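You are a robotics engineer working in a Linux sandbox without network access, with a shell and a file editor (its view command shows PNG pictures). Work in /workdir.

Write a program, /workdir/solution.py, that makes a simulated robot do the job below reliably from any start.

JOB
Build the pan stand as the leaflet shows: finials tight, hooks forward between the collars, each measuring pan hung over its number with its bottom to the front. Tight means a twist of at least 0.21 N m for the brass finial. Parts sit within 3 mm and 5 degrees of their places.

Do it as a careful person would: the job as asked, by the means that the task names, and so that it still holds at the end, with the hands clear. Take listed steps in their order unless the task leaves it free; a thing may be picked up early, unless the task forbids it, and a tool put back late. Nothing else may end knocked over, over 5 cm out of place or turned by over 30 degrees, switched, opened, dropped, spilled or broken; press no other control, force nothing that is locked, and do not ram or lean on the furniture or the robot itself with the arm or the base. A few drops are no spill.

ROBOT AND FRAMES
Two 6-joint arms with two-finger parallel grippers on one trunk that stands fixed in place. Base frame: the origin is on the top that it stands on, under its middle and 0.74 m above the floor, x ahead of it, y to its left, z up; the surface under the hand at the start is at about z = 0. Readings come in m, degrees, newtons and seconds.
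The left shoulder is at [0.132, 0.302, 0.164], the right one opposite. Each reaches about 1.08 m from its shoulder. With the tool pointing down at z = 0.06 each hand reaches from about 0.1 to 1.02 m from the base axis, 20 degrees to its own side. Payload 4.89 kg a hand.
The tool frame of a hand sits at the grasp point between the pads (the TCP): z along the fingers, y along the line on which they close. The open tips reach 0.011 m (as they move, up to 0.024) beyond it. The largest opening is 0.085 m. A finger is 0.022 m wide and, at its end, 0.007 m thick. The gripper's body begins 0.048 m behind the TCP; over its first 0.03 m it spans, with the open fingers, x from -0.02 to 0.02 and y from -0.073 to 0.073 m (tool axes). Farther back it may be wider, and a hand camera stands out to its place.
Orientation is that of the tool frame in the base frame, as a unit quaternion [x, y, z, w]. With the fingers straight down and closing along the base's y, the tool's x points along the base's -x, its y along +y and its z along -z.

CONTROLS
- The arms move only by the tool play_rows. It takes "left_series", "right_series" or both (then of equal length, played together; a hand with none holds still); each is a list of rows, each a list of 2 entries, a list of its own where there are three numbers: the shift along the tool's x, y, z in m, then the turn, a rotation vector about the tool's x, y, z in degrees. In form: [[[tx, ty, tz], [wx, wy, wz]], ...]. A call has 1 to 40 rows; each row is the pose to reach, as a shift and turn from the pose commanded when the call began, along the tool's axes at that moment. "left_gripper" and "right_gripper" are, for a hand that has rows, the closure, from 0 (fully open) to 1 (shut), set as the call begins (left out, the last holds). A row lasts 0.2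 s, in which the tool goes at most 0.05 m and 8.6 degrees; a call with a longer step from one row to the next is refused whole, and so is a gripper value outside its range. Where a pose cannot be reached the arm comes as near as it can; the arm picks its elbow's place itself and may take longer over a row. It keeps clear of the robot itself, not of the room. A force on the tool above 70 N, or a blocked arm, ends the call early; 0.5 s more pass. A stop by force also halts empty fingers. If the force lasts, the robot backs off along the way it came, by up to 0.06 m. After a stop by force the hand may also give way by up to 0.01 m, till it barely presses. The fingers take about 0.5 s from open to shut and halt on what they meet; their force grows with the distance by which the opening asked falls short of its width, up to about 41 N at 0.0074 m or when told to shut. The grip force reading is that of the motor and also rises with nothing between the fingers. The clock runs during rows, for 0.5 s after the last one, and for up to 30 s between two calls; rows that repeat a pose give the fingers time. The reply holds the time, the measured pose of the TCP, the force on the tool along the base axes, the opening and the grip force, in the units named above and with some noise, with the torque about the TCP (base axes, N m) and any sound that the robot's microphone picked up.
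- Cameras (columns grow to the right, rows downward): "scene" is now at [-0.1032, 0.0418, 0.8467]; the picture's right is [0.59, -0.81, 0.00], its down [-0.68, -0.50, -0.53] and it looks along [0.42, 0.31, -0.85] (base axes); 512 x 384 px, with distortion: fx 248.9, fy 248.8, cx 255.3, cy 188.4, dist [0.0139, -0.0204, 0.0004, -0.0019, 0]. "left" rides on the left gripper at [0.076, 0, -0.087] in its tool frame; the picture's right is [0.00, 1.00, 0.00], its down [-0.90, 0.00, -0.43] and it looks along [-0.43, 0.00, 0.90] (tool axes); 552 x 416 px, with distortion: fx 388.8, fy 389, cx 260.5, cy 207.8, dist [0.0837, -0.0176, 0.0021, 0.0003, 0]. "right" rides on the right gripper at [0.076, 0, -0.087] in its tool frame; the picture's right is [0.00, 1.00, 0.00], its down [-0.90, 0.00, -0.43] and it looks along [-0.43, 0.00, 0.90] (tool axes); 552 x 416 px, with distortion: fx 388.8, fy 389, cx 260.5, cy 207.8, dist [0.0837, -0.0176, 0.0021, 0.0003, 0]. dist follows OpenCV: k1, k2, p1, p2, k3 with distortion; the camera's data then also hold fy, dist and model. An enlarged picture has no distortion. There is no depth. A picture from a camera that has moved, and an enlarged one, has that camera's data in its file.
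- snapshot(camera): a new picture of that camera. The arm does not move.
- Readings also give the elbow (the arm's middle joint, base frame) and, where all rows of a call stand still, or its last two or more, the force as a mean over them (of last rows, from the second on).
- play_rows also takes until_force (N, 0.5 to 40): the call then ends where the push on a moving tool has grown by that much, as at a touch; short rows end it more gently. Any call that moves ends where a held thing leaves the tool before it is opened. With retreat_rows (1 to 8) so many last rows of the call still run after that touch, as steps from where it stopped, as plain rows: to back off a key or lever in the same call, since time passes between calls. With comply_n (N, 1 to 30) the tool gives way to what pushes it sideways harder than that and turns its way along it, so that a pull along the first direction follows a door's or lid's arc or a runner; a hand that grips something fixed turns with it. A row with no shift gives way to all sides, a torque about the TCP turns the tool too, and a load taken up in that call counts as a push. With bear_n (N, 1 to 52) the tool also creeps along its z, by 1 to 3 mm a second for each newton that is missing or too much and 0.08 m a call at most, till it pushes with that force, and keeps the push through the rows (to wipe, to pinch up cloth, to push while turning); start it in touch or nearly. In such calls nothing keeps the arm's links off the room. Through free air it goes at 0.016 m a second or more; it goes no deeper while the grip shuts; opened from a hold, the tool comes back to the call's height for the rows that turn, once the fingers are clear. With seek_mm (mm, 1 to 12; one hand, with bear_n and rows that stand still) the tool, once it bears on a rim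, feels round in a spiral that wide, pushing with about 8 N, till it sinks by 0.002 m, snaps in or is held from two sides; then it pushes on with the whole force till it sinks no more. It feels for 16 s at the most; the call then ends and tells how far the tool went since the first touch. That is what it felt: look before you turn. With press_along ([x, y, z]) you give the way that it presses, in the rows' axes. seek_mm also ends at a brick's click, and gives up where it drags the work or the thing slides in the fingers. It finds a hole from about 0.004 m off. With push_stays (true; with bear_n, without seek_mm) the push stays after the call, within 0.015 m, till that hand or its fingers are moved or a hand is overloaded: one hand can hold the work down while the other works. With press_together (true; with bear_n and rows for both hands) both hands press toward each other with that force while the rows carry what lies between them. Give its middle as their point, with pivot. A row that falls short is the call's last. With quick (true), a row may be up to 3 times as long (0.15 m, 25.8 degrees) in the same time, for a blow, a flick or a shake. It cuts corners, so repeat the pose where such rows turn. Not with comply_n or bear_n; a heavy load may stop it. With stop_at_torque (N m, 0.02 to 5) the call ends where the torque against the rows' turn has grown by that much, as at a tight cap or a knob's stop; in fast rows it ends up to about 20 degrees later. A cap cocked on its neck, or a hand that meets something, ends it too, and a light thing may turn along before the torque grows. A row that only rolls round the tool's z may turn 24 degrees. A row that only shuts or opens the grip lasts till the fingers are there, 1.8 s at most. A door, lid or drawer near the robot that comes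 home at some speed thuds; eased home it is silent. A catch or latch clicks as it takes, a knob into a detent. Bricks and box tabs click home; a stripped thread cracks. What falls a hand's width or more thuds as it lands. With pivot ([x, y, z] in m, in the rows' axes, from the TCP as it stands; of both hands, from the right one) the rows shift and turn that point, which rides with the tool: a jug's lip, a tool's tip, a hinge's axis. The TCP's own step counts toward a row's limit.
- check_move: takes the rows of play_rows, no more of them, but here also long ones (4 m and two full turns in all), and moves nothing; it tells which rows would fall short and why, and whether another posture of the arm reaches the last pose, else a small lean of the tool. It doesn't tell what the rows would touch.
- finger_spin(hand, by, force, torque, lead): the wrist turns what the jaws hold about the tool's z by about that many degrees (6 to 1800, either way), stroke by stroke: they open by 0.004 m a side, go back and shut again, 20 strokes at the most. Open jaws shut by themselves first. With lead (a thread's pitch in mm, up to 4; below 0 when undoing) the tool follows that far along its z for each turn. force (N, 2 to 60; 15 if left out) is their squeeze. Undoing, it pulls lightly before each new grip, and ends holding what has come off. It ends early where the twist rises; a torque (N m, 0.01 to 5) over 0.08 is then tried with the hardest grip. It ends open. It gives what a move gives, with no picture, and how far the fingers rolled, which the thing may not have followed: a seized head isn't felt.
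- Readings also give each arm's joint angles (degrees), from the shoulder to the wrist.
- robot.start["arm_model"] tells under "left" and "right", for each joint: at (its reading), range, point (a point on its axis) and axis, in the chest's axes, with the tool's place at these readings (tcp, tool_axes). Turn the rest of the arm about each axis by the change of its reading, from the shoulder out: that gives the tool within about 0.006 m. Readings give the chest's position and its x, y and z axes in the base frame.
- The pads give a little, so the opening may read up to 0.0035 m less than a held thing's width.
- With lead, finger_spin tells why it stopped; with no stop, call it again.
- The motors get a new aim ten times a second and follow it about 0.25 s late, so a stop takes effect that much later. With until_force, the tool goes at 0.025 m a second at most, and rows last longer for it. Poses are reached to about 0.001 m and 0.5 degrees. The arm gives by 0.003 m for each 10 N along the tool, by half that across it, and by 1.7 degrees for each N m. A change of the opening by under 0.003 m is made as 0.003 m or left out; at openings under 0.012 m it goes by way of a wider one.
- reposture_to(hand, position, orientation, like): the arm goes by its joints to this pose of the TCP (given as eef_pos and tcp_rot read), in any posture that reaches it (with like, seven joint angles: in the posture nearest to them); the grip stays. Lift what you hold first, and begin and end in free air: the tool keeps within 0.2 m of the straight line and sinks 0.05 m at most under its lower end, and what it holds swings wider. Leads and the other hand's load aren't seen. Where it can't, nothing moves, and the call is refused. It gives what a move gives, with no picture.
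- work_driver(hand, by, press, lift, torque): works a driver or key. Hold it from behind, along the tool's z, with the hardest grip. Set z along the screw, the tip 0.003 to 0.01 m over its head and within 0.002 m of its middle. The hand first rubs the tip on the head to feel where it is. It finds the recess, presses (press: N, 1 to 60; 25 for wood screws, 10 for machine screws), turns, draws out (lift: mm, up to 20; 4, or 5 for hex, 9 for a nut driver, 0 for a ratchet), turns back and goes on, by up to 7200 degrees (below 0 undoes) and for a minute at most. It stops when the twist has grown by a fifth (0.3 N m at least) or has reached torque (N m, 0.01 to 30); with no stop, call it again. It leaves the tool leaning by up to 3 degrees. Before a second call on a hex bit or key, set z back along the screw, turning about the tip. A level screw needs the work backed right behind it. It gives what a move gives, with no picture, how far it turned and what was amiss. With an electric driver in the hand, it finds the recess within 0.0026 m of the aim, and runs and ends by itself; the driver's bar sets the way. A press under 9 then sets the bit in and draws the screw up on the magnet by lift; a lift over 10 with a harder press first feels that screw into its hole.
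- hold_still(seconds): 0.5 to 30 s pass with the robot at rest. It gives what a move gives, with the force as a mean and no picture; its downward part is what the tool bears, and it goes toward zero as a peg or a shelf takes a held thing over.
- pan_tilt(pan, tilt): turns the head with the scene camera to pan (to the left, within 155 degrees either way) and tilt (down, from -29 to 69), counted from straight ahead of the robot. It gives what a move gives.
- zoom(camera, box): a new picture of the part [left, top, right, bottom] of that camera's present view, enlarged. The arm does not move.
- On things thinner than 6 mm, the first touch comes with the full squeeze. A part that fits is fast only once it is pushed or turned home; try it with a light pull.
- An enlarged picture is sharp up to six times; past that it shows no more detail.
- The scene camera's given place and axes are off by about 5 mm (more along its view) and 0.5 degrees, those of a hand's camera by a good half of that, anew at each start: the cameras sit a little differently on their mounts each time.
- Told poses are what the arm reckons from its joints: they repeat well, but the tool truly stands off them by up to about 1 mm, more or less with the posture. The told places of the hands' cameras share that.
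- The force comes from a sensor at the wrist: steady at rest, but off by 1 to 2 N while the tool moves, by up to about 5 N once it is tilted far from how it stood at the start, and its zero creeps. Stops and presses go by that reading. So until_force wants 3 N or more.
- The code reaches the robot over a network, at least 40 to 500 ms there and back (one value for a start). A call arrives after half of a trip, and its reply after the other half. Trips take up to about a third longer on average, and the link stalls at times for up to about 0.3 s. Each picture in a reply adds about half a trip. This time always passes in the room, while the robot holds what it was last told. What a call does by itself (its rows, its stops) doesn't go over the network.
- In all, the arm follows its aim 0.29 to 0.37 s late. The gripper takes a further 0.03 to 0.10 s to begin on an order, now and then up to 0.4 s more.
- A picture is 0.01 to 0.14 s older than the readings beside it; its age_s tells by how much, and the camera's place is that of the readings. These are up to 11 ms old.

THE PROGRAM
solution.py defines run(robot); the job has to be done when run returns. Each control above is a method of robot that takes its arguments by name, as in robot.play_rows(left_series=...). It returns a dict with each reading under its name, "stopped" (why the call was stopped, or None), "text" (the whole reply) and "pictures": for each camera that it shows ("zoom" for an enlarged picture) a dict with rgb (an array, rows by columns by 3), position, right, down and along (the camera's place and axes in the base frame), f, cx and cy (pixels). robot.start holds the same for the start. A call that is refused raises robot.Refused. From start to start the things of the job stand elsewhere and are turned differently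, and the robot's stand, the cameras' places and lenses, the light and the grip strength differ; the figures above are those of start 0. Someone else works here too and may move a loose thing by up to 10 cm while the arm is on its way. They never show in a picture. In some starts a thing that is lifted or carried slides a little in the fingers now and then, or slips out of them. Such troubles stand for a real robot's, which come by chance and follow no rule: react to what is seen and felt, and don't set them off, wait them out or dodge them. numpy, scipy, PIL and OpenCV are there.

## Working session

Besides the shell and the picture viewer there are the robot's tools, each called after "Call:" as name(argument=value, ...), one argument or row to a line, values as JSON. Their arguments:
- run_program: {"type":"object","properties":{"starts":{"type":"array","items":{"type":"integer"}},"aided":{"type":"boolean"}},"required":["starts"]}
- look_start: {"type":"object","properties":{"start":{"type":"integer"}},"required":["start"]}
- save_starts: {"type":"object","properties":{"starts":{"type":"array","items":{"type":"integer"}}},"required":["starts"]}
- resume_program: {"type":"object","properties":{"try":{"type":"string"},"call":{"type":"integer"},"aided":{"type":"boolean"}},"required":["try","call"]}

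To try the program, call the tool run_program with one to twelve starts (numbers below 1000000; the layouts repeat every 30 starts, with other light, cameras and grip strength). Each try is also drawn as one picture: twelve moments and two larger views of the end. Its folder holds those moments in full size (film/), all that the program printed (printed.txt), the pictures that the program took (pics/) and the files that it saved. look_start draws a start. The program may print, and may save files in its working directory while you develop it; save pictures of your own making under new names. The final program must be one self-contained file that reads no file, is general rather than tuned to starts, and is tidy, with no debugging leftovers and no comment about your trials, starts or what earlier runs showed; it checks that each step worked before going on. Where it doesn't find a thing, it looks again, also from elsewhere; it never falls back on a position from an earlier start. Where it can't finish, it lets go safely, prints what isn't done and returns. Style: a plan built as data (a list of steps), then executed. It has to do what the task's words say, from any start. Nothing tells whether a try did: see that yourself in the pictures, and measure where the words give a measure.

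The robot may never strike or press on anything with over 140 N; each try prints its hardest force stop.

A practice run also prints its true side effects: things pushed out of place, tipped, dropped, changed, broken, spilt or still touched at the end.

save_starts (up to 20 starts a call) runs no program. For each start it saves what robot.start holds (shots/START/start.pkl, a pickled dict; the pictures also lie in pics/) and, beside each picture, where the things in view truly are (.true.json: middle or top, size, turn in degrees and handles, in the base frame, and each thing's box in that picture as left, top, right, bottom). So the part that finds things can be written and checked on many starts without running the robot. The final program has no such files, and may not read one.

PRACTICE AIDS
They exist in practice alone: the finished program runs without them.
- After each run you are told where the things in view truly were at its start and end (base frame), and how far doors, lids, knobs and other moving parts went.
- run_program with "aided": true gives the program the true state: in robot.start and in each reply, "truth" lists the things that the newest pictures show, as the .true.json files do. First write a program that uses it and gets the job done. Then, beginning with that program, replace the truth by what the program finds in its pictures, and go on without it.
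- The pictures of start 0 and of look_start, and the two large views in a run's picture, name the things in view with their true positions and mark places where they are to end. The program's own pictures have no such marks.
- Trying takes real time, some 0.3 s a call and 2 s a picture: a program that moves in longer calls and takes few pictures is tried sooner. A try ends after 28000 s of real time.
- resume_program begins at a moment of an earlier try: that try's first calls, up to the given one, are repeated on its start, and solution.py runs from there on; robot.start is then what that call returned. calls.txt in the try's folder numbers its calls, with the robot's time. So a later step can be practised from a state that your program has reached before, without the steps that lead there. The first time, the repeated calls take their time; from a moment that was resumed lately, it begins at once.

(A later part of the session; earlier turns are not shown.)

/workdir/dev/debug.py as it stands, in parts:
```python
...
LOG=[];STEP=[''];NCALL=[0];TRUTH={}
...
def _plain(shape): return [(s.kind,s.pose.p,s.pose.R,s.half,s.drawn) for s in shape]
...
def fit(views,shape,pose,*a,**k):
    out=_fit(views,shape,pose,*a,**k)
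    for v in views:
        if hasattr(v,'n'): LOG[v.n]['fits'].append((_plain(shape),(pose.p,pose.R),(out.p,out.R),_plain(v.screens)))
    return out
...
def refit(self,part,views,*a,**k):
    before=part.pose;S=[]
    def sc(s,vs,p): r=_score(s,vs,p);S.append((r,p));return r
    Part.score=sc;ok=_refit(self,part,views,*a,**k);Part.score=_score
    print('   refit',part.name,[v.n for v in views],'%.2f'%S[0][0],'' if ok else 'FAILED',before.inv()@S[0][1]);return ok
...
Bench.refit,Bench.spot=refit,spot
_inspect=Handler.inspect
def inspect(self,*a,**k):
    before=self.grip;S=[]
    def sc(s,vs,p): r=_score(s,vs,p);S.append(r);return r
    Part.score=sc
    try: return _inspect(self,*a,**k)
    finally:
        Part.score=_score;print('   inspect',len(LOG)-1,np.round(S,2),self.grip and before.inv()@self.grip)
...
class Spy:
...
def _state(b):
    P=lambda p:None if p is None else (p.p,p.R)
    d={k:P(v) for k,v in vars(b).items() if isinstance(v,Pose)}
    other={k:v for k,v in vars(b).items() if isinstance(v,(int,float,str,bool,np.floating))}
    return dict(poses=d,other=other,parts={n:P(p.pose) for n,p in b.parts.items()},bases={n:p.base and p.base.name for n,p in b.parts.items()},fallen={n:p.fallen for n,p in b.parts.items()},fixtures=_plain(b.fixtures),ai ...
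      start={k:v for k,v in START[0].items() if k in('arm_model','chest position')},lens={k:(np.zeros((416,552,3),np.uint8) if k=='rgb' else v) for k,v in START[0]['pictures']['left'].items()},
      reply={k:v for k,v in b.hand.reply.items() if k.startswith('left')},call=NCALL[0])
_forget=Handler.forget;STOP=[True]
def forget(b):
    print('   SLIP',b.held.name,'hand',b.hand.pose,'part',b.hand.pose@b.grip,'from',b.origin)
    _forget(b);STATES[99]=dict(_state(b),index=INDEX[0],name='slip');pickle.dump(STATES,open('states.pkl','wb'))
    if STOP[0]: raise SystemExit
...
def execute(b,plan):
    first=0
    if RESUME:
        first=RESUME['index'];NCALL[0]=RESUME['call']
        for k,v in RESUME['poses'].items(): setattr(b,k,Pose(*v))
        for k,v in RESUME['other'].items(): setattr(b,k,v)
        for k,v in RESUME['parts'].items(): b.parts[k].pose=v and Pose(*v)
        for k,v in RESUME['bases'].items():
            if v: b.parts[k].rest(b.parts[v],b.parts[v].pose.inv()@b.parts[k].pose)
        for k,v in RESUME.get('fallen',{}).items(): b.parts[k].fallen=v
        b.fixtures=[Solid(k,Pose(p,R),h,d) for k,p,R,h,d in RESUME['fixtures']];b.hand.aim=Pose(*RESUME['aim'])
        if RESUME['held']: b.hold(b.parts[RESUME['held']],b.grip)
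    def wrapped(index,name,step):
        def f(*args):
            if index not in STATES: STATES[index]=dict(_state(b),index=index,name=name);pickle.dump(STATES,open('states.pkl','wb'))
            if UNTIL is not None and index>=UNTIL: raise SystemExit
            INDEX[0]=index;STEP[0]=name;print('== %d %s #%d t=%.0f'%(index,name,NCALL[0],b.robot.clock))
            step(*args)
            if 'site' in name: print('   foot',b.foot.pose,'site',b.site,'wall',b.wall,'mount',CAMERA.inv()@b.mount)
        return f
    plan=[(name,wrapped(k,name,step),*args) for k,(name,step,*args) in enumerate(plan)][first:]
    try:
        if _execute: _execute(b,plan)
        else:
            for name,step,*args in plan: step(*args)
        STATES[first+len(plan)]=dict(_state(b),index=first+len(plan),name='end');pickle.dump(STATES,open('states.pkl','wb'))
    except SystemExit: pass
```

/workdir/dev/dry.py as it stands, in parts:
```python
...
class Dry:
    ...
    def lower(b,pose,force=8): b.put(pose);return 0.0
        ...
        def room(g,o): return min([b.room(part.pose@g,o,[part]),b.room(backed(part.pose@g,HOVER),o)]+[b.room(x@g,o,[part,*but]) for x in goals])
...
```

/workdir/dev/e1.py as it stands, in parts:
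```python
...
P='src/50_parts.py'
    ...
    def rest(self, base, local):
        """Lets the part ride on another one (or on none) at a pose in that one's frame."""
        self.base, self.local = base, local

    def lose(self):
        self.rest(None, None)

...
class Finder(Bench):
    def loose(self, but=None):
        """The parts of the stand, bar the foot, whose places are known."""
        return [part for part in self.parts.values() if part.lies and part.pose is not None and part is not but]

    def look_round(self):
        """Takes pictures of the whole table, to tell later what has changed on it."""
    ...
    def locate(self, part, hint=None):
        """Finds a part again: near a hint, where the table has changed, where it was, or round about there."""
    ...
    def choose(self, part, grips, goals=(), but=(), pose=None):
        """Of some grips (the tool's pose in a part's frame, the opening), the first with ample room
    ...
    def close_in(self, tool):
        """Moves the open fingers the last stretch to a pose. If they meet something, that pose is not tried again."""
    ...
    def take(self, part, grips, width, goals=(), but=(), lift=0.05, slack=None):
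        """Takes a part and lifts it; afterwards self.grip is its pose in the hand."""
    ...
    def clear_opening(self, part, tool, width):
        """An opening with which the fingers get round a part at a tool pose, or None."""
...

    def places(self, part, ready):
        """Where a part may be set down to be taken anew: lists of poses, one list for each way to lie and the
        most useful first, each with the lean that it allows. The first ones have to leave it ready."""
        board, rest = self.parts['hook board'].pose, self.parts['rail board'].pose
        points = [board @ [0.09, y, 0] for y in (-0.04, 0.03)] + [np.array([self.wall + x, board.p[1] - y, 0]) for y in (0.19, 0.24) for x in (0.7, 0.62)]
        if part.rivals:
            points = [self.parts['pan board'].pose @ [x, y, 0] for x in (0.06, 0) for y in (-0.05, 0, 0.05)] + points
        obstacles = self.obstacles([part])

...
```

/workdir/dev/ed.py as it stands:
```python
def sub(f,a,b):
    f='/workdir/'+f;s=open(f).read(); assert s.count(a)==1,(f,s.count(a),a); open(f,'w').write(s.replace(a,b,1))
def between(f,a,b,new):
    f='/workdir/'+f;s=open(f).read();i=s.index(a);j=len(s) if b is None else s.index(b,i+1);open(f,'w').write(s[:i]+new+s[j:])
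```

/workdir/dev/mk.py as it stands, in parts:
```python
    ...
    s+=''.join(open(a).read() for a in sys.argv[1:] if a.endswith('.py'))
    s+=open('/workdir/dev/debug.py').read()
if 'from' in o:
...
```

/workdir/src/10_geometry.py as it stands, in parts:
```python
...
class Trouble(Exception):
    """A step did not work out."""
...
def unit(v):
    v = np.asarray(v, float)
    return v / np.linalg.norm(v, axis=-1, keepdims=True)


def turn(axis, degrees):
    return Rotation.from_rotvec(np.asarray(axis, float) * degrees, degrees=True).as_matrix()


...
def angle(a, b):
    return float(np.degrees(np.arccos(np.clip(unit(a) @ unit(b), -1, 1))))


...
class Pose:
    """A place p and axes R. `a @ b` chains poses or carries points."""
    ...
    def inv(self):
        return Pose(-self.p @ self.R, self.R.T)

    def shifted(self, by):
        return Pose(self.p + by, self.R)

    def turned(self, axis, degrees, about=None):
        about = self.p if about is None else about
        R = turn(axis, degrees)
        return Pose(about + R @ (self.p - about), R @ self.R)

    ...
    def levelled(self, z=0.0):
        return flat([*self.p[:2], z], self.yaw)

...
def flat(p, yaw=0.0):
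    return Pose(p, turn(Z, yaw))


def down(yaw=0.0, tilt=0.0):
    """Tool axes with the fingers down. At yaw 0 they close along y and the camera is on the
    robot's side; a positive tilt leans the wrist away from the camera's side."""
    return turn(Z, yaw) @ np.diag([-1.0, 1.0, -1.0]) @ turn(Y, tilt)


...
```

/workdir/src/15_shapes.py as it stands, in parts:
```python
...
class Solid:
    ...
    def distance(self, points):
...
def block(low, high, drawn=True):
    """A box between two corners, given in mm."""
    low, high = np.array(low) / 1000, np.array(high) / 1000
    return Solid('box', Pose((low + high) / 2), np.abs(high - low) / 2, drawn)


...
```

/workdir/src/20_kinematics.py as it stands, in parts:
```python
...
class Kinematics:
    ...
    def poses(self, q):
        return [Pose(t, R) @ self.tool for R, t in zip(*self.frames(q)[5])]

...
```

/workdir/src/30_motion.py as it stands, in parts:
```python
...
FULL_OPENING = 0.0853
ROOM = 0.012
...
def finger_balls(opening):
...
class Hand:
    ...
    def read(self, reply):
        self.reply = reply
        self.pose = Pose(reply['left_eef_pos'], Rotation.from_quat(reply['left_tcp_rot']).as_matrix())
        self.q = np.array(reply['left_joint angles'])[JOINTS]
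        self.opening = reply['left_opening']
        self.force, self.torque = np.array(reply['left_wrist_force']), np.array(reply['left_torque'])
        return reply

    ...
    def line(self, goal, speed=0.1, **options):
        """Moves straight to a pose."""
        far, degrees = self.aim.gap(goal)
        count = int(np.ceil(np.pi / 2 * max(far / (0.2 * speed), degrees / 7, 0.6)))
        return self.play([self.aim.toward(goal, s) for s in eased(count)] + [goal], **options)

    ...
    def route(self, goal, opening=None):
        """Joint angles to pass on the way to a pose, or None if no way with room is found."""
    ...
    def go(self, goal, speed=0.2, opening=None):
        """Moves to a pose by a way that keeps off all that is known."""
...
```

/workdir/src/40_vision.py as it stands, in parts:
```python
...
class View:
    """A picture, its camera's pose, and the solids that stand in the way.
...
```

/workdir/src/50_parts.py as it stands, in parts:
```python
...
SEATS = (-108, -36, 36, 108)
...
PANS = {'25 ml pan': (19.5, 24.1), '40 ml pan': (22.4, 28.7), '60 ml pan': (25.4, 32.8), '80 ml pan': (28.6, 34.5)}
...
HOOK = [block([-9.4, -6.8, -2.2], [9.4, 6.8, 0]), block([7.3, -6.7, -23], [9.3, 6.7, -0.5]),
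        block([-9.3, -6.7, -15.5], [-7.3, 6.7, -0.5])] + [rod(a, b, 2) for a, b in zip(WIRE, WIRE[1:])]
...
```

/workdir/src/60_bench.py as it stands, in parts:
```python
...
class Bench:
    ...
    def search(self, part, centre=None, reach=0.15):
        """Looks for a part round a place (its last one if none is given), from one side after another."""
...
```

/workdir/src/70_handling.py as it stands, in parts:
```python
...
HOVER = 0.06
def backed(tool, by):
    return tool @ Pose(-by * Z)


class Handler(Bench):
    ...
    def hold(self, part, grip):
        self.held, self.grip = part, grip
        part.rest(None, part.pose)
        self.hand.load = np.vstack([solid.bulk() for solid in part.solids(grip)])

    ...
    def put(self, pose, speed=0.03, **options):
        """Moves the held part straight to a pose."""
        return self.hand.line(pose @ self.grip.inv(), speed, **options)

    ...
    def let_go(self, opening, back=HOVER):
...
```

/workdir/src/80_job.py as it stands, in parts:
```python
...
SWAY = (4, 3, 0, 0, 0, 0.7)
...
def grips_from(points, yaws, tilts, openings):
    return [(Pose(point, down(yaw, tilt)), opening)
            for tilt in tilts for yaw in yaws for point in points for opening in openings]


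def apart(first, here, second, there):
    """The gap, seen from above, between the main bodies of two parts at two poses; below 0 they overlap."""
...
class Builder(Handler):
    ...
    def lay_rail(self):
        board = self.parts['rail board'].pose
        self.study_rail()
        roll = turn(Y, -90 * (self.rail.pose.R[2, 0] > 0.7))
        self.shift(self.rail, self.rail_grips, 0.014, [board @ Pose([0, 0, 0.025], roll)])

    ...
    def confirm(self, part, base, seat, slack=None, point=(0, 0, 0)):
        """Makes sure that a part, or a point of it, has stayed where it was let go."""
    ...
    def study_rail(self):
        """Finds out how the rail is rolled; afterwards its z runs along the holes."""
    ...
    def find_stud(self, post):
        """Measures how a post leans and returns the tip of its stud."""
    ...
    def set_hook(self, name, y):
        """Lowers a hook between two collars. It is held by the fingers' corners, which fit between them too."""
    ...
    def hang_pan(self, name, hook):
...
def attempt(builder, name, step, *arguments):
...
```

```bash
cd /workdir/dev; python3 - <<'EOF'
s=open('e1.py').read()
a=s.index("    def places(self, part, ready):");b=s.index("''')",a)
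s=s[:a]+'''    def places(self, part):
        """Where a part may be set down: for each way to lie, the most useful first, some poses and the lean it allows."""
        board, obstacles = self.parts['hook board'].pose, self.obstacles([part])
        points = [board @ [0.09, y, 0] for y in (-0.04, 0.03)]
        points += [[self.wall + x, board.p[1] - y, 0] for y in (0.19, 0.24) for x in (0.69, 0.62)]
        if part.rivals:
            points = [self.parts['pan board'].pose @ [x, y, 0] for x in (0.06, 0) for y in (0, -0.05, 0.05)] + points

        def spread(R):
            for yaw, point in itertools.product((0, -30, 30, -60, 60, -90, 90, 180), points):
                pose = flat(point, yaw) @ Pose(R=R) @ Pose(-part.middle)
                skin = pose @ part.skin
                floor = self.floor(np.vstack([skin + 0.012 * way for way in (X, -X, Y, -Y)]))
                pose = pose.shifted((floor.max() - skin[:, 2].min()) * Z)
                gap = min(solid.distance(skin * [1, 1, 0] + 0.03 * Z).min() for solid in obstacles)
                far, degrees = pose.gap(part.pose)
                if np.ptp(floor) == 0 and skin[:, 0].max() < self.wall + 0.79 and gap > 0.015 and (far > 0.02 or degrees > 40):
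                    yield pose

        if part is self.rail:
            roll = Pose(R=turn(Y, -90 * (part.pose.R[2, 0] > 0.7)))
            yield [self.parts['rail board'].pose @ flat([0, 0, 0.025], yaw) @ roll for yaw in (0, 180)], 0
            return
        if part.shape is HOOK:
            bar = [board @ flat([0, y, 0.075], yaw) for yaw in (0, 180) for y in (-0.024, -0.072, 0.024, 0.072)]
            yield [pose for pose in bar if all(other.pose.gap(pose)[0] > 0.022 for other in self.loose(part))], 0
        for R, lean in part.lies + [(part.pose.R, 25)]:
            yield list(spread(R)), lean

    def plan_move(self, part, ready):
        """A pinch, its opening, the pose to let go at and, if that leaves the part ready to be used, its pose then."""
        pinches = self.pinches(part)
        opening = functools.lru_cache(None)(lambda tool, width: self.clear_opening(part, tool, width))
        ready = functools.lru_cache(None)(ready)

        def clears_floor(tool, width):
            bulk = np.vstack([finger_balls(width), self.hand.kin.palm + [0, 0, 0, 0.01]])
            return ((tool @ bulk[:, :3])[:, 2] - bulk[:, 3]).min() > self.floor(tool.p) - 0.002

        for rank, (places, most) in enumerate(self.places(part)):
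            for lean in sorted({0, most / 2, most}) if places else ():
                usable = ((tool, grip, width) for tool, grip, width in pinches
                          if clears_floor(leaning(part, places[0], grip, lean) @ grip.inv(), width) and opening(tool, width))
                for tool, grip, width in itertools.islice(usable, 14):
                    for place in places:
                        pose, wide = leaning(part, place, grip, lean), opening(tool, width)
                        goal = pose.shifted(0.003 * Z) @ grip.inv()
                        if all(self.room(over, wide, [part]) > 0.01 for over in (goal, goal.shifted(0.035 * Z), backed(goal, 0.04))) \\\\
                                and (rank or ready(place)):
                            if self.hand.route(backed(tool, HOVER), wide):
                                return tool, grip, width, wide, pose, None if rank else place
                            break
        raise Trouble('there is no room to take the %s' % part.name)

    def rearrange(self, part, ready):
        """Picks a part up any way and sets it down in the open, turned as far as one move can toward how it is needed."""
        hand = self.hand
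        tool, grip, width, opening, pose, place = self.plan_move(part, ready)
        print('   move', part.name, part.pose, 'tool', tool, 'to', pose, 'tool', pose @ grip.inv(), width, place)
        hand.go(backed(tool, HOVER), opening=opening)
        if not self.close_in(tool):
            return
        part.origin = part.pose
        if hand.grip(0) < 0.5 * width:
            self.blocked.append(tool)
            self.let_go(opening)
            return self.locate(part, part.pose @ part.middle)
        self.hold(part, grip)
        hand.line(hand.aim.shifted(0.035 * Z), 0.04)
        hand.go(pose.shifted(0.035 * Z) @ grip.inv(), 0.12)
        self.set_down(pose)
        self.let_go(opening)
        if place:
            part.pose = place
        else:
            self.locate(part, pose @ part.middle)

'''+s[b:]
s+='''
sub(H,"class Handler(Finder)",\'\'\'def leaning(part, place, grip, most):
    """A part's pose at a place, leant by up to some degrees so that the tool that holds it stands more upright."""
    z = (place @ grip.inv()).R[:, 2]
    pose = place.turned(unit(np.cross(z, -Z) + 1e-9), min(most, angle(z, -Z)), place @ part.middle)
    return pose.shifted(((place @ part.skin)[:, 2].min() - (pose @ part.skin)[:, 2].min()) * Z)


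class Handler(Finder)\'\'\')
between(H,"            if not self.refit(part, views, slack):\\n                if self.before","            elif part.pose.gap","""            if not self.refit(part, views, slack):
                if part.lies:
                    part.lose()
                    raise Trouble('the %s is not where it was' % part.name)
                self.search(part)
""")
between(H,"    def forget(self)","    def put(self",\'\'\'    def forget(self):
        """Notes that the held part has fallen."""
        self.held.lose()
        self.held = self.grip = self.hand.load = None
        self.hand.grip(FULL_OPENING)

    def bring(self, pose):
        """Carries the held part to a pose over the stand, staying low over the table for as long as it can."""
        hand, tool = self.hand, pose @ self.grip.inv()
        for x in (0.11, 0.13, 0.15) if tool.p[2] > hand.aim.p[2] + 0.08 else ():
            low = Pose([self.foot.pose.p[0] + x, tool.p[1], hand.aim.p[2]], tool.R)
            way = self.room(low, hand.opening) > ROOM and hand.route(low)
            if way and max(stop.p[2] for stop in hand.kin.poses(way)) < low.p[2] + 0.07:
                hand.go(low, 0.12)
                break
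        hand.go(tool, 0.12)

\'\'\')
between(H,"    def put_back(self)","    def let_go",\'\'\'    def set_down(self, pose):
        """Lowers the held part to a pose, by a way on which the long leg of a hook finds the front of a bar."""
        forward = turn(Z, pose.yaw) @ X
        for aside in (0, 0.0015, -0.0015, 0.003, -0.003):
            for x, z in ((0.0015, 0.03), (0.0015, 0.0185), (0, 0.0175)):
                self.put(pose.shifted((aside + x) * forward + z * Z), 0.02, until_force=6)
            short = self.lower(pose.shifted(aside * forward), 8)
            print('   short', short, self.hand.force)
            if short < 0.008 or self.held.shape is not HOOK or pose.p[2] < 0.07:
                return
            self.hand.line(self.hand.aim.shifted((0.03 - short) * Z), 0.03)
        raise Trouble('the %s does not go over the bar' % self.held.name)

    def put_back(self):
        """Sets the held part down where it was taken from or, with no way there, right under the hand."""
        hand, part = self.hand, self.held
        over = part.origin.shifted(0.04 * Z) @ self.grip.inv()
        if hand.route(over):
            hand.go(over, 0.12)
        here = hand.pose @ self.grip
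        self.lower(here.shifted((part.origin.p[2] - here.p[2]) * Z), 5)
        self.let_go(min(hand.opening + 0.014, FULL_OPENING))
        if part.pose.gap(part.origin)[0] > 0.005:
            part.lose()

\'\'\')
sub(H,"""        for move, stop in zip((hand.go, hand.line), stops):
            move(stop @ self.grip.inv(), 0.12)
""","""        for move, stop in zip((self.bring, self.put), stops):
            move(stop)
""")
sub('src/10_geometry.py',"import itertools","import functools\\nimport itertools")
sub(P,"for a in (72, -72)]","for a in (80, -80, 115, -115)]")
J='src/80_job.py'
between(J,"    def lay_rail","    def slide_foot",\'\'\'    def lay_rail(self):
        """Lays the rail on its board."""
        rail, board = self.rail, self.parts['rail board']
        self.look_round()
        for _ in range(4):
            if rail.pose is None:
                self.locate(rail)
            if np.abs((board.pose.inv() @ rail.pose @ [[0, -0.07, 0], [0, 0.07, 0]])[:, 0]).max() < 0.004:
                return
            self.rearrange(rail, lambda pose: True)
        raise Trouble('the rail is not on its board')

\'\'\')
sub(J,"""            if np.abs((board.pose.inv() @ rail.pose @ [[0, -0.07, 0], [0, 0.07, 0]])[:, 0]).max() > 0.02:
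                self.lay_rail()""","""            if np.abs((board.pose.inv() @ rail.pose @ [[0, -0.07, 0], [0, 0.07, 0]])[:, 0]).max() > 0.02:
                self.study_rail()
                self.lay_rail()""")
sub(J,"""< 0.012:
            self.lay_rail()""","""< 0.012:
            self.study_rail()
            self.lay_rail()""")
sub(J,"""        board, rail = self.parts['rail board'], self.rail
        if apart(""","""        board, rail = self.parts['rail board'], self.rail
        if rail.pose is None:
            self.lay_rail()
        if apart(""")
sub(J,"""        self.take(post, lambda: grips_from([[0, 0, 0.187]], [0], (25, 31, 19, 37), [0.04]), 0.016,
                  [foot.pose @ seat, foot.pose @ seat.shifted(0.075 * Z)], lift=0.075)""","""        grips = grips_from([[0, 0, 0.187]], [0], (25, 31, 19, 37), [0.04])
        grips += [(Pose([0, 0, 0.135], down(180, tilt)) @ Pose([0, 0, depth - 0.023]), 0.034) for depth in (-0.001, -0.003) for tilt in (-50, -42, -58)]
        self.take(post, lambda: grips, 0.016, [foot.pose @ seat, foot.pose @ seat.shifted(0.075 * Z)], lift=0.075)""")
sub(J,"""        part.rest(None, part.pose.levelled())
        part.fallen = True
""","""        part.lose()
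""")
sub(J,"""        if rail.fallen:
            self.search(rail)
            rail.fallen = False
""","")
sub(J,"""            self.search(rail)
            raise Trouble('the holes""","""            rail.origin = rail.pose
            rail.lose()
            raise Trouble('the holes""")
sub(J,"""        return [(side @ grip, opening)
                for grip, opening in grips_from([[0, 0, 0.0178], [0, 0, 0.02]], (90, -90), (15, 25, 0, -15, 35), (0.032, 0.025, 0.021))]""",
"""        grips = grips_from([[0, 0, 0.0178], [0, 0, 0.02]], (90, -90), (15, 25, 0, -15, 35), (0.032, 0.025))
        return [(side @ grip, opening) for grip, opening in grips]""")
sub(J,"""                self.find_stud(post)
            self.study_rail()
""","""                self.find_stud(post)
            if rail.pose is None:
                self.lay_rail()
            self.study_rail()
""")
between(J,"            if not self.choose(finial, grips):","        tip = flat(","")
between(J,"    def set_hook(","    def find_pans",\'\'\'    def set_hook(self, y):
        """Lowers a hook between two collars. It is held by the fingers' corners, which fit between them too."""
        rail, seat = self.rail, Pose([0, y, 0.0092])
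        grips = [(Pose(R=down(yaw, tilt)) @ Pose([0.0022, 0, -0.0165]), 0.032) for tilt in (35, 28) for yaw in (90, -90)]
        goals = [rail.pose @ seat, rail.pose @ seat.shifted(0.04 * Z)]
        spare = sorted((hook for hook in self.hooks[::-1] if hook.base is not rail), key=lambda hook: hook.pose is not None)
        hook = self.held or next((hook for hook in spare if hook.pose is None or self.choose(hook, grips, goals, [rail])), spare[0])
        self.take(hook, lambda: grips, 0.019, goals, [rail], lift=0.04)
        over = rail.pose @ seat.shifted([0.002, 0, 0.034])
        views = self.inspect([over @ Pose([0.018, 0.01, 0.004]), over], None, [[-0.025, -0.02, 0], [0.04, 0.02, -0.05]])
        if not self.refit(rail, views, SWAY):
            raise Trouble('the rail is not to be seen under the hook')
        self.set_down(rail.pose @ seat)
        self.let_go(0.032)
        self.refit(rail, [self.look()], SWAY)
        self.confirm(hook, rail, seat, (1, 3, 2, 1, 2, 2))

\'\'\')
sub(J,"""    def hang_pan(self, name, hook):
        hand, pan, hook, rail = self.hand, self.parts[name], self.parts[hook], self.rail
""","""    def hang_pan(self, name, y):
        hand, pan, rail = self.hand, self.parts[name], self.rail
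        hook = next((hook for hook in self.hooks if hook.base is rail and abs(hook.local.p[1] - y) < 0.01), None)
        if hook is None:
            raise Trouble('there is no hook for it')
""")
sub(B,"        self.fixtures = [block([-900, -2000, -900]","        self.hooks = [part for part in self.parts.values() if part.shape is HOOK]\\n        self.fixtures = [block([-900, -2000, -900]")
between(J,"def execute(",None,\'\'\'def execute(builder, plan):
    """Tries each step up to six times; after every second try, what is still held is put back."""
    undone = []
    for k, (name, needed, *action) in enumerate(plan):
        for count in range(6):
            if attempt(builder, name, *action):
                break
            if builder.held and count % 2:
                attempt(builder, 'putting back', builder.put_back)
        else:
            undone += [name for name, *_ in plan[k:None if needed else k + 1]]
            if needed:
                break
    print('Not done: ' + ', '.join(undone) if undone else 'The pan stand is built.')


def run(robot):
    builder = Builder(robot)
    look = ('looking round', False, builder.look_round)
    # Each step: its name, whether all that follow depend on it, the action and its arguments.
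    plan = [('clearing the way', True, builder.park_right_arm),
            ('finding the wall', True, builder.find_wall),
            ('finding the parts', True, builder.survey),
            ('calibrating the camera', True, builder.calibrate),
            ('choosing a site', True, builder.choose_site),
            ('clearing the site', True, builder.clear_site),
            ('foot', True, builder.slide_foot, (-0.16, 0.16)), look,
            ('post 1', True, builder.set_post, 'post 1', -0.16),
            ('foot', True, builder.slide_foot, (0.16,)), look,
            ('post 2', True, builder.set_post, 'post 2', 0.16), look,
            ('rail', True, builder.set_rail), look,
            ('finial 1', False, builder.set_finial, 'finial 1', 'post 1'),
            ('finial 2', False, builder.set_finial, 'finial 2', 'post 2'), look]
    plan += [('hook %d' % k, False, builder.set_hook, y / 1000) for k, y in enumerate(SEATS, 1)]
    plan += [('finding the pans', False, builder.find_pans), look]
    plan += [(name, False, builder.hang_pan, name, y / 1000) for name, y in zip(PANS, SEATS)]
    execute(builder, plan)
\'\'\')
'''
open('e1.py','w').write(s)
EOF
PYTHONPATH=. python3 e1.py && python3 - <<'EOF'
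import re
s=open('/workdir/dev/debug.py').read()
s=s.replace("fallen={n:p.fallen for n,p in b.parts.items()},","origins={n:P(p.origin) for n,p in b.parts.items()},before=[LOG[v.n] for v in b.before] if KEEP[0] else [],")
s=s.replace("        for k,v in RESUME.get('fallen',{}).items(): b.parts[k].fallen=v\n","""        for k,v in RESUME.get('origins',{}).items(): b.parts[k].origin=v and Pose(*v)
        for e in RESUME.get('before',[]):
            R=e['pose'][1];v=View(dict(rgb=cv2.imdecode(e['rgb'],1),position=e['pose'][0],right=R[:,0],down=R[:,1],along=R[:,2],f=e['f'][0],fy=e['f'][1],cx=e['centre'][0],cy=e['centre'][1],dist=e['dist']));v.tool=Pose(*e['tool']);v.n=len(LOG);LOG.append(e);b.before.append(v)
""")
s=s.replace("'from',b.origin)","'from',b.held.origin)").replace("STOP=[True]","STOP=[False];KEEP=[False]")
s=s.replace("_forget(b);STATES[99]=dict(_state(b),index=INDEX[0],name='slip');","_forget(b);KEEP[0]=True;STATES[100+len([k for k in STATES if k>99])]=dict(_state(b),index=INDEX[0],name='slip');KEEP[0]=False;")
s=s.replace("plan=[(name,wrapped(k,name,step),*args) for k,(name,step,*args) in enumerate(plan)][first:]","plan=[(name,need,wrapped(k,name,step),*args) for k,(name,need,step,*args) in enumerate(plan)][first:]")
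s=s.replace("_inspect=Handler.inspect","""_study=Finder.study
def study(self,part,point):
    n=len(LOG);t=time.time();s,p=_study(self,part,point)
    for e in LOG[n:]: e['fits']=[(_plain(part.shape),(p.p,p.R),(p.p,p.R),[])];e['study']=(part.name,point)
    print('   study',part.name,np.round(point*1000),list(range(n,len(LOG))),'%.2f'%s,p,'up',np.round(p.R[2],2));return s,p
Finder.study=study
_inspect=Handler.inspect""")
s=s.replace("        if hasattr(v,'n'): LOG[v.n]['fits']","        if hasattr(v,'n') and len(LOG[v.n]['fits'])<12: LOG[v.n]['fits']")
open('/workdir/dev/debug.py','w').write(s)
EOF
cd ..; python3 dev/mk.py; cat dev/dryall.sh; cat dev/dry.py 2>/dev/null | head -70
```

```text
#!/bin/bash
cd /workdir/dev; export OMP_NUM_THREADS=1 OPENBLAS_NUM_THREADS=1
L=(${@:-$(seq 0 29)}); n=${#L[@]}; h=$(((n+1)/2))
python3 dry.py ${L[@]:0:$h} > /tmp/d1.txt 2>&1 & python3 dry.py ${L[@]:$h} > /tmp/d2.txt 2>&1; wait; cat /tmp/d1.txt /tmp/d2.txt
"""Runs the plan without vision or physics on a layout, to test the motion planning."""
from layouts import *
import io,contextlib,lib
G=vars(lib)
def truth(s):
    T=layout(s);hb=tp(T['hook board'][0]) if 'hook board' in T else flat(np.mean([t['centre'] for t in T['square brass post']],0)*[1,1,0]+[0.1,0,0])
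    foot=tp(T['limestone foot'][0]) if 'limestone foot' in T else flat(hb.p+[-0.1,0.34,0])
    r=T['collared brass rail'][0];rail=tp(r).shifted(r['centre'][2]*Z)
    if s in(5,17,23,28): rail=rail@Pose(R=turn(Y,-90))
    rb=tp(T['rail board'][0]) if 'rail board' in T else (rail.levelled() if rail.p[2]>0.02 else flat(foot.p+[0.19,0,0]))
    pb=tp(T['pan board'][0]) if 'pan board' in T else flat([hb.p[0]-0.008,foot.p[1]+0.335,0])
    P={'foot':foot,'hook board':hb,'rail':rail,'rail board':rb,'pan board':pb}
    for k,t in enumerate(sorted(T['brass finial'],key=lambda t:t['centre'][1]),1): P['finial %d'%k]=flat([*t['centre'][:2],0.012])
    for n,(x,y) in zip(PANS,((-0.045,-0.05),(0.113,0.05),(-0.045,0.05),(0.113,-0.05))): P[n]=pb@flat([x,y,0.012+PANS[n][1]/1000],180)
    return P
class Dummy:
    def __init__(s,tool): s.tool=tool;s.screens=[];s.pose=tool@CAMERA;s.twin=None
class Dry:
    Refused=RuntimeError
    def __init__(s,start): s.start=start;s.r={k:v for k,v in start.items() if k.startswith('left')};s.r.update(text='',stopped=None,right_eef_pos=[0,-1,0]);s.rows=0;s.worst=(1,'');s.step='';s.width=0.028;s.kin=Kinematics(start)
    def set(s,P):
        q=s.kin.solve(P);a=np.zeros(7)
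        if q is None: s.worst=(-1,s.step+' unreachable');q=s.b.hand.q
        a[JOINTS]=q;s.r.update({'left_eef_pos':P.p,'left_tcp_rot':Rotation.from_matrix(P.R).as_quat(),'left_joint angles':a});return q
    def play_rows(s,left_series=None,left_gripper=None,**k):
        if left_series:
            qs=[s.set(s.b.hand.aim@Pose(p,turn(w,1))) for p,w in left_series];s.rows+=len(qs)+3
            if np.abs(np.diff([s.b.hand.q]+qs,axis=0)).max()>30: s.worst=(-2,s.step+' jump')
            c=s.kin.clearance(qs[::2],s.b.obstacles())
            if c.min()<s.worst[0]:
                import traceback
                s.worst=(c.min(),s.step+('' if c.min()>0.007 else ' '+'/'.join(f.name for f in traceback.extract_stack()[-5:-2])+' '+blame(s.b,s.kin.poses(qs[::2][c.argmin()])[0],0.05)))
        if left_gripper is not None: s.r['left_opening']=s.width if left_gripper==1 else (1-left_gripper)*FULL_OPENING
        return dict(s.r)
    def finger_spin(s,**k): s.set(s.b.hand.pose.shifted(-0.006*Z));return dict(s.r,stopped='twist',text='twist')
def patch(P,robot):
    G['fit']=lambda views,shape,guess,*a,**k:guess
    G['support']=lambda views,shape,pose:0.9 if shape is not HOLES or abs(pose.R[:,2]@robot.b.rail.pose.R[:,2])>0.7 else 0.1
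    Bench.look=lambda b,at=None:Dummy(b.hand.pose)
    def spot(b,part,*a,**k):
        if part.pose is None or part.fallen: part.pose=P[part.name]
        return True
    Bench.spot=spot
    def wall(b):
        robot.b=b;b.wall=P['hook board'].p[0]-0.612;b.fixtures.append(block([-900,-2000,0],[b.wall*1000,2000,2000]))
    Bench.find_wall=wall;Bench.park_right_arm=lambda b:None
    def lower(b,pose,force=8): b.put(pose);return 0.0
    Handler.lower=lower
    if not hasattr(Handler,'_reach'): Handler._reach=Handler.reach
    def reach(b,part,*a,**k):
        robot.width=0.066 if 'board' in part.name else {'foot':.028,'post':.016,'rail':.014,'fini':.028,'hook':.019}.get(part.name[:4]) or PANS[part.name][0]/500
        c=Handler._reach(b,part,*a,**k);robot.log.append((part.name,round(angle(b.hand.pose.R[:,2],-Z))));return c
    Handler.reach=reach
_choose=Handler.choose;WHY=['']
def choose(b,part,grips,goals=(),but=()):
    c=_choose(b,part,grips,goals,but)
    if c is None and VERBOSE:
        def room(g,o): return min([b.room(part.pose@g,o,[part]),b.room(backed(part.pose@g,HOVER),o)]+[b.room(x@g,o,[part,*but]) for x in goals])
        g,o=max(grips,key=lambda go:room(*go))
        WHY[0]='%s at %s wall %.3f tool %s: '%(part.name,part.pose.p,b.wall,(part.pose@g).R[:,2])+' | '.join([blame(b,part.pose@g,o,[part]),blame(b,backed(part.pose@g,HOVER),o)]+[blame(b,x@g,o,[part,*but]) for x in goals])+(' foot %s'%b.foot.pose.p[:2])
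    return c
Handler.choose=choose;VERBOSE=os.environ.get('V')
def dry(s,hook=None):
    P=truth(s);robot=Dry(pickle.load(open('/workdir/shots/%d/start.pkl'%s,'rb')));robot.log=[];patch(P,robot);fails=[]
    def execute(b,plan):
        robot.b=b
        for name,step,*a in plan:
            robot.step=name;t=time.time()
            try:
                if hook: hook(b,name,P)
```

```bash
cd /workdir; ls; wc -l dev/src/*.py dev/*.py | tail -n 100 | awk '{print $1,$2}' | grep -v '/v[0-9]' | tr '\n' ';'
```

```text
dev
pics
runs
shots
solution.py
src
start0
22 dev/base0.py;37 dev/base1.py;20 dev/cam.py;63 dev/clear.py;112 dev/debug.py;49 dev/dropstat.py;83 dev/dry.py;604 dev/e1.py;10 dev/e2.py;6 dev/e3.py;4 dev/ed.py;34 dev/explore1.py;31 dev/kin.py;23 dev/layouts.py;111 dev/lib.py;14 dev/mk.py;12 dev/mont.py;10 dev/show.py;9 dev/t.py;43 dev/t_fine.py;24 dev/t_prec.py;48 dev/t_survey.py;2120 total;wc: 'dev/src/*.py': No such file or directory
```

```bash
cd /workdir; cat dev/src/80_job.py
```

```text
cat: dev/src/80_job.py: No such file or directory
```

```bash
cd /workdir; cat dev/src/70_handling.py
```

```text
cat: dev/src/70_handling.py: No such file or directory
```

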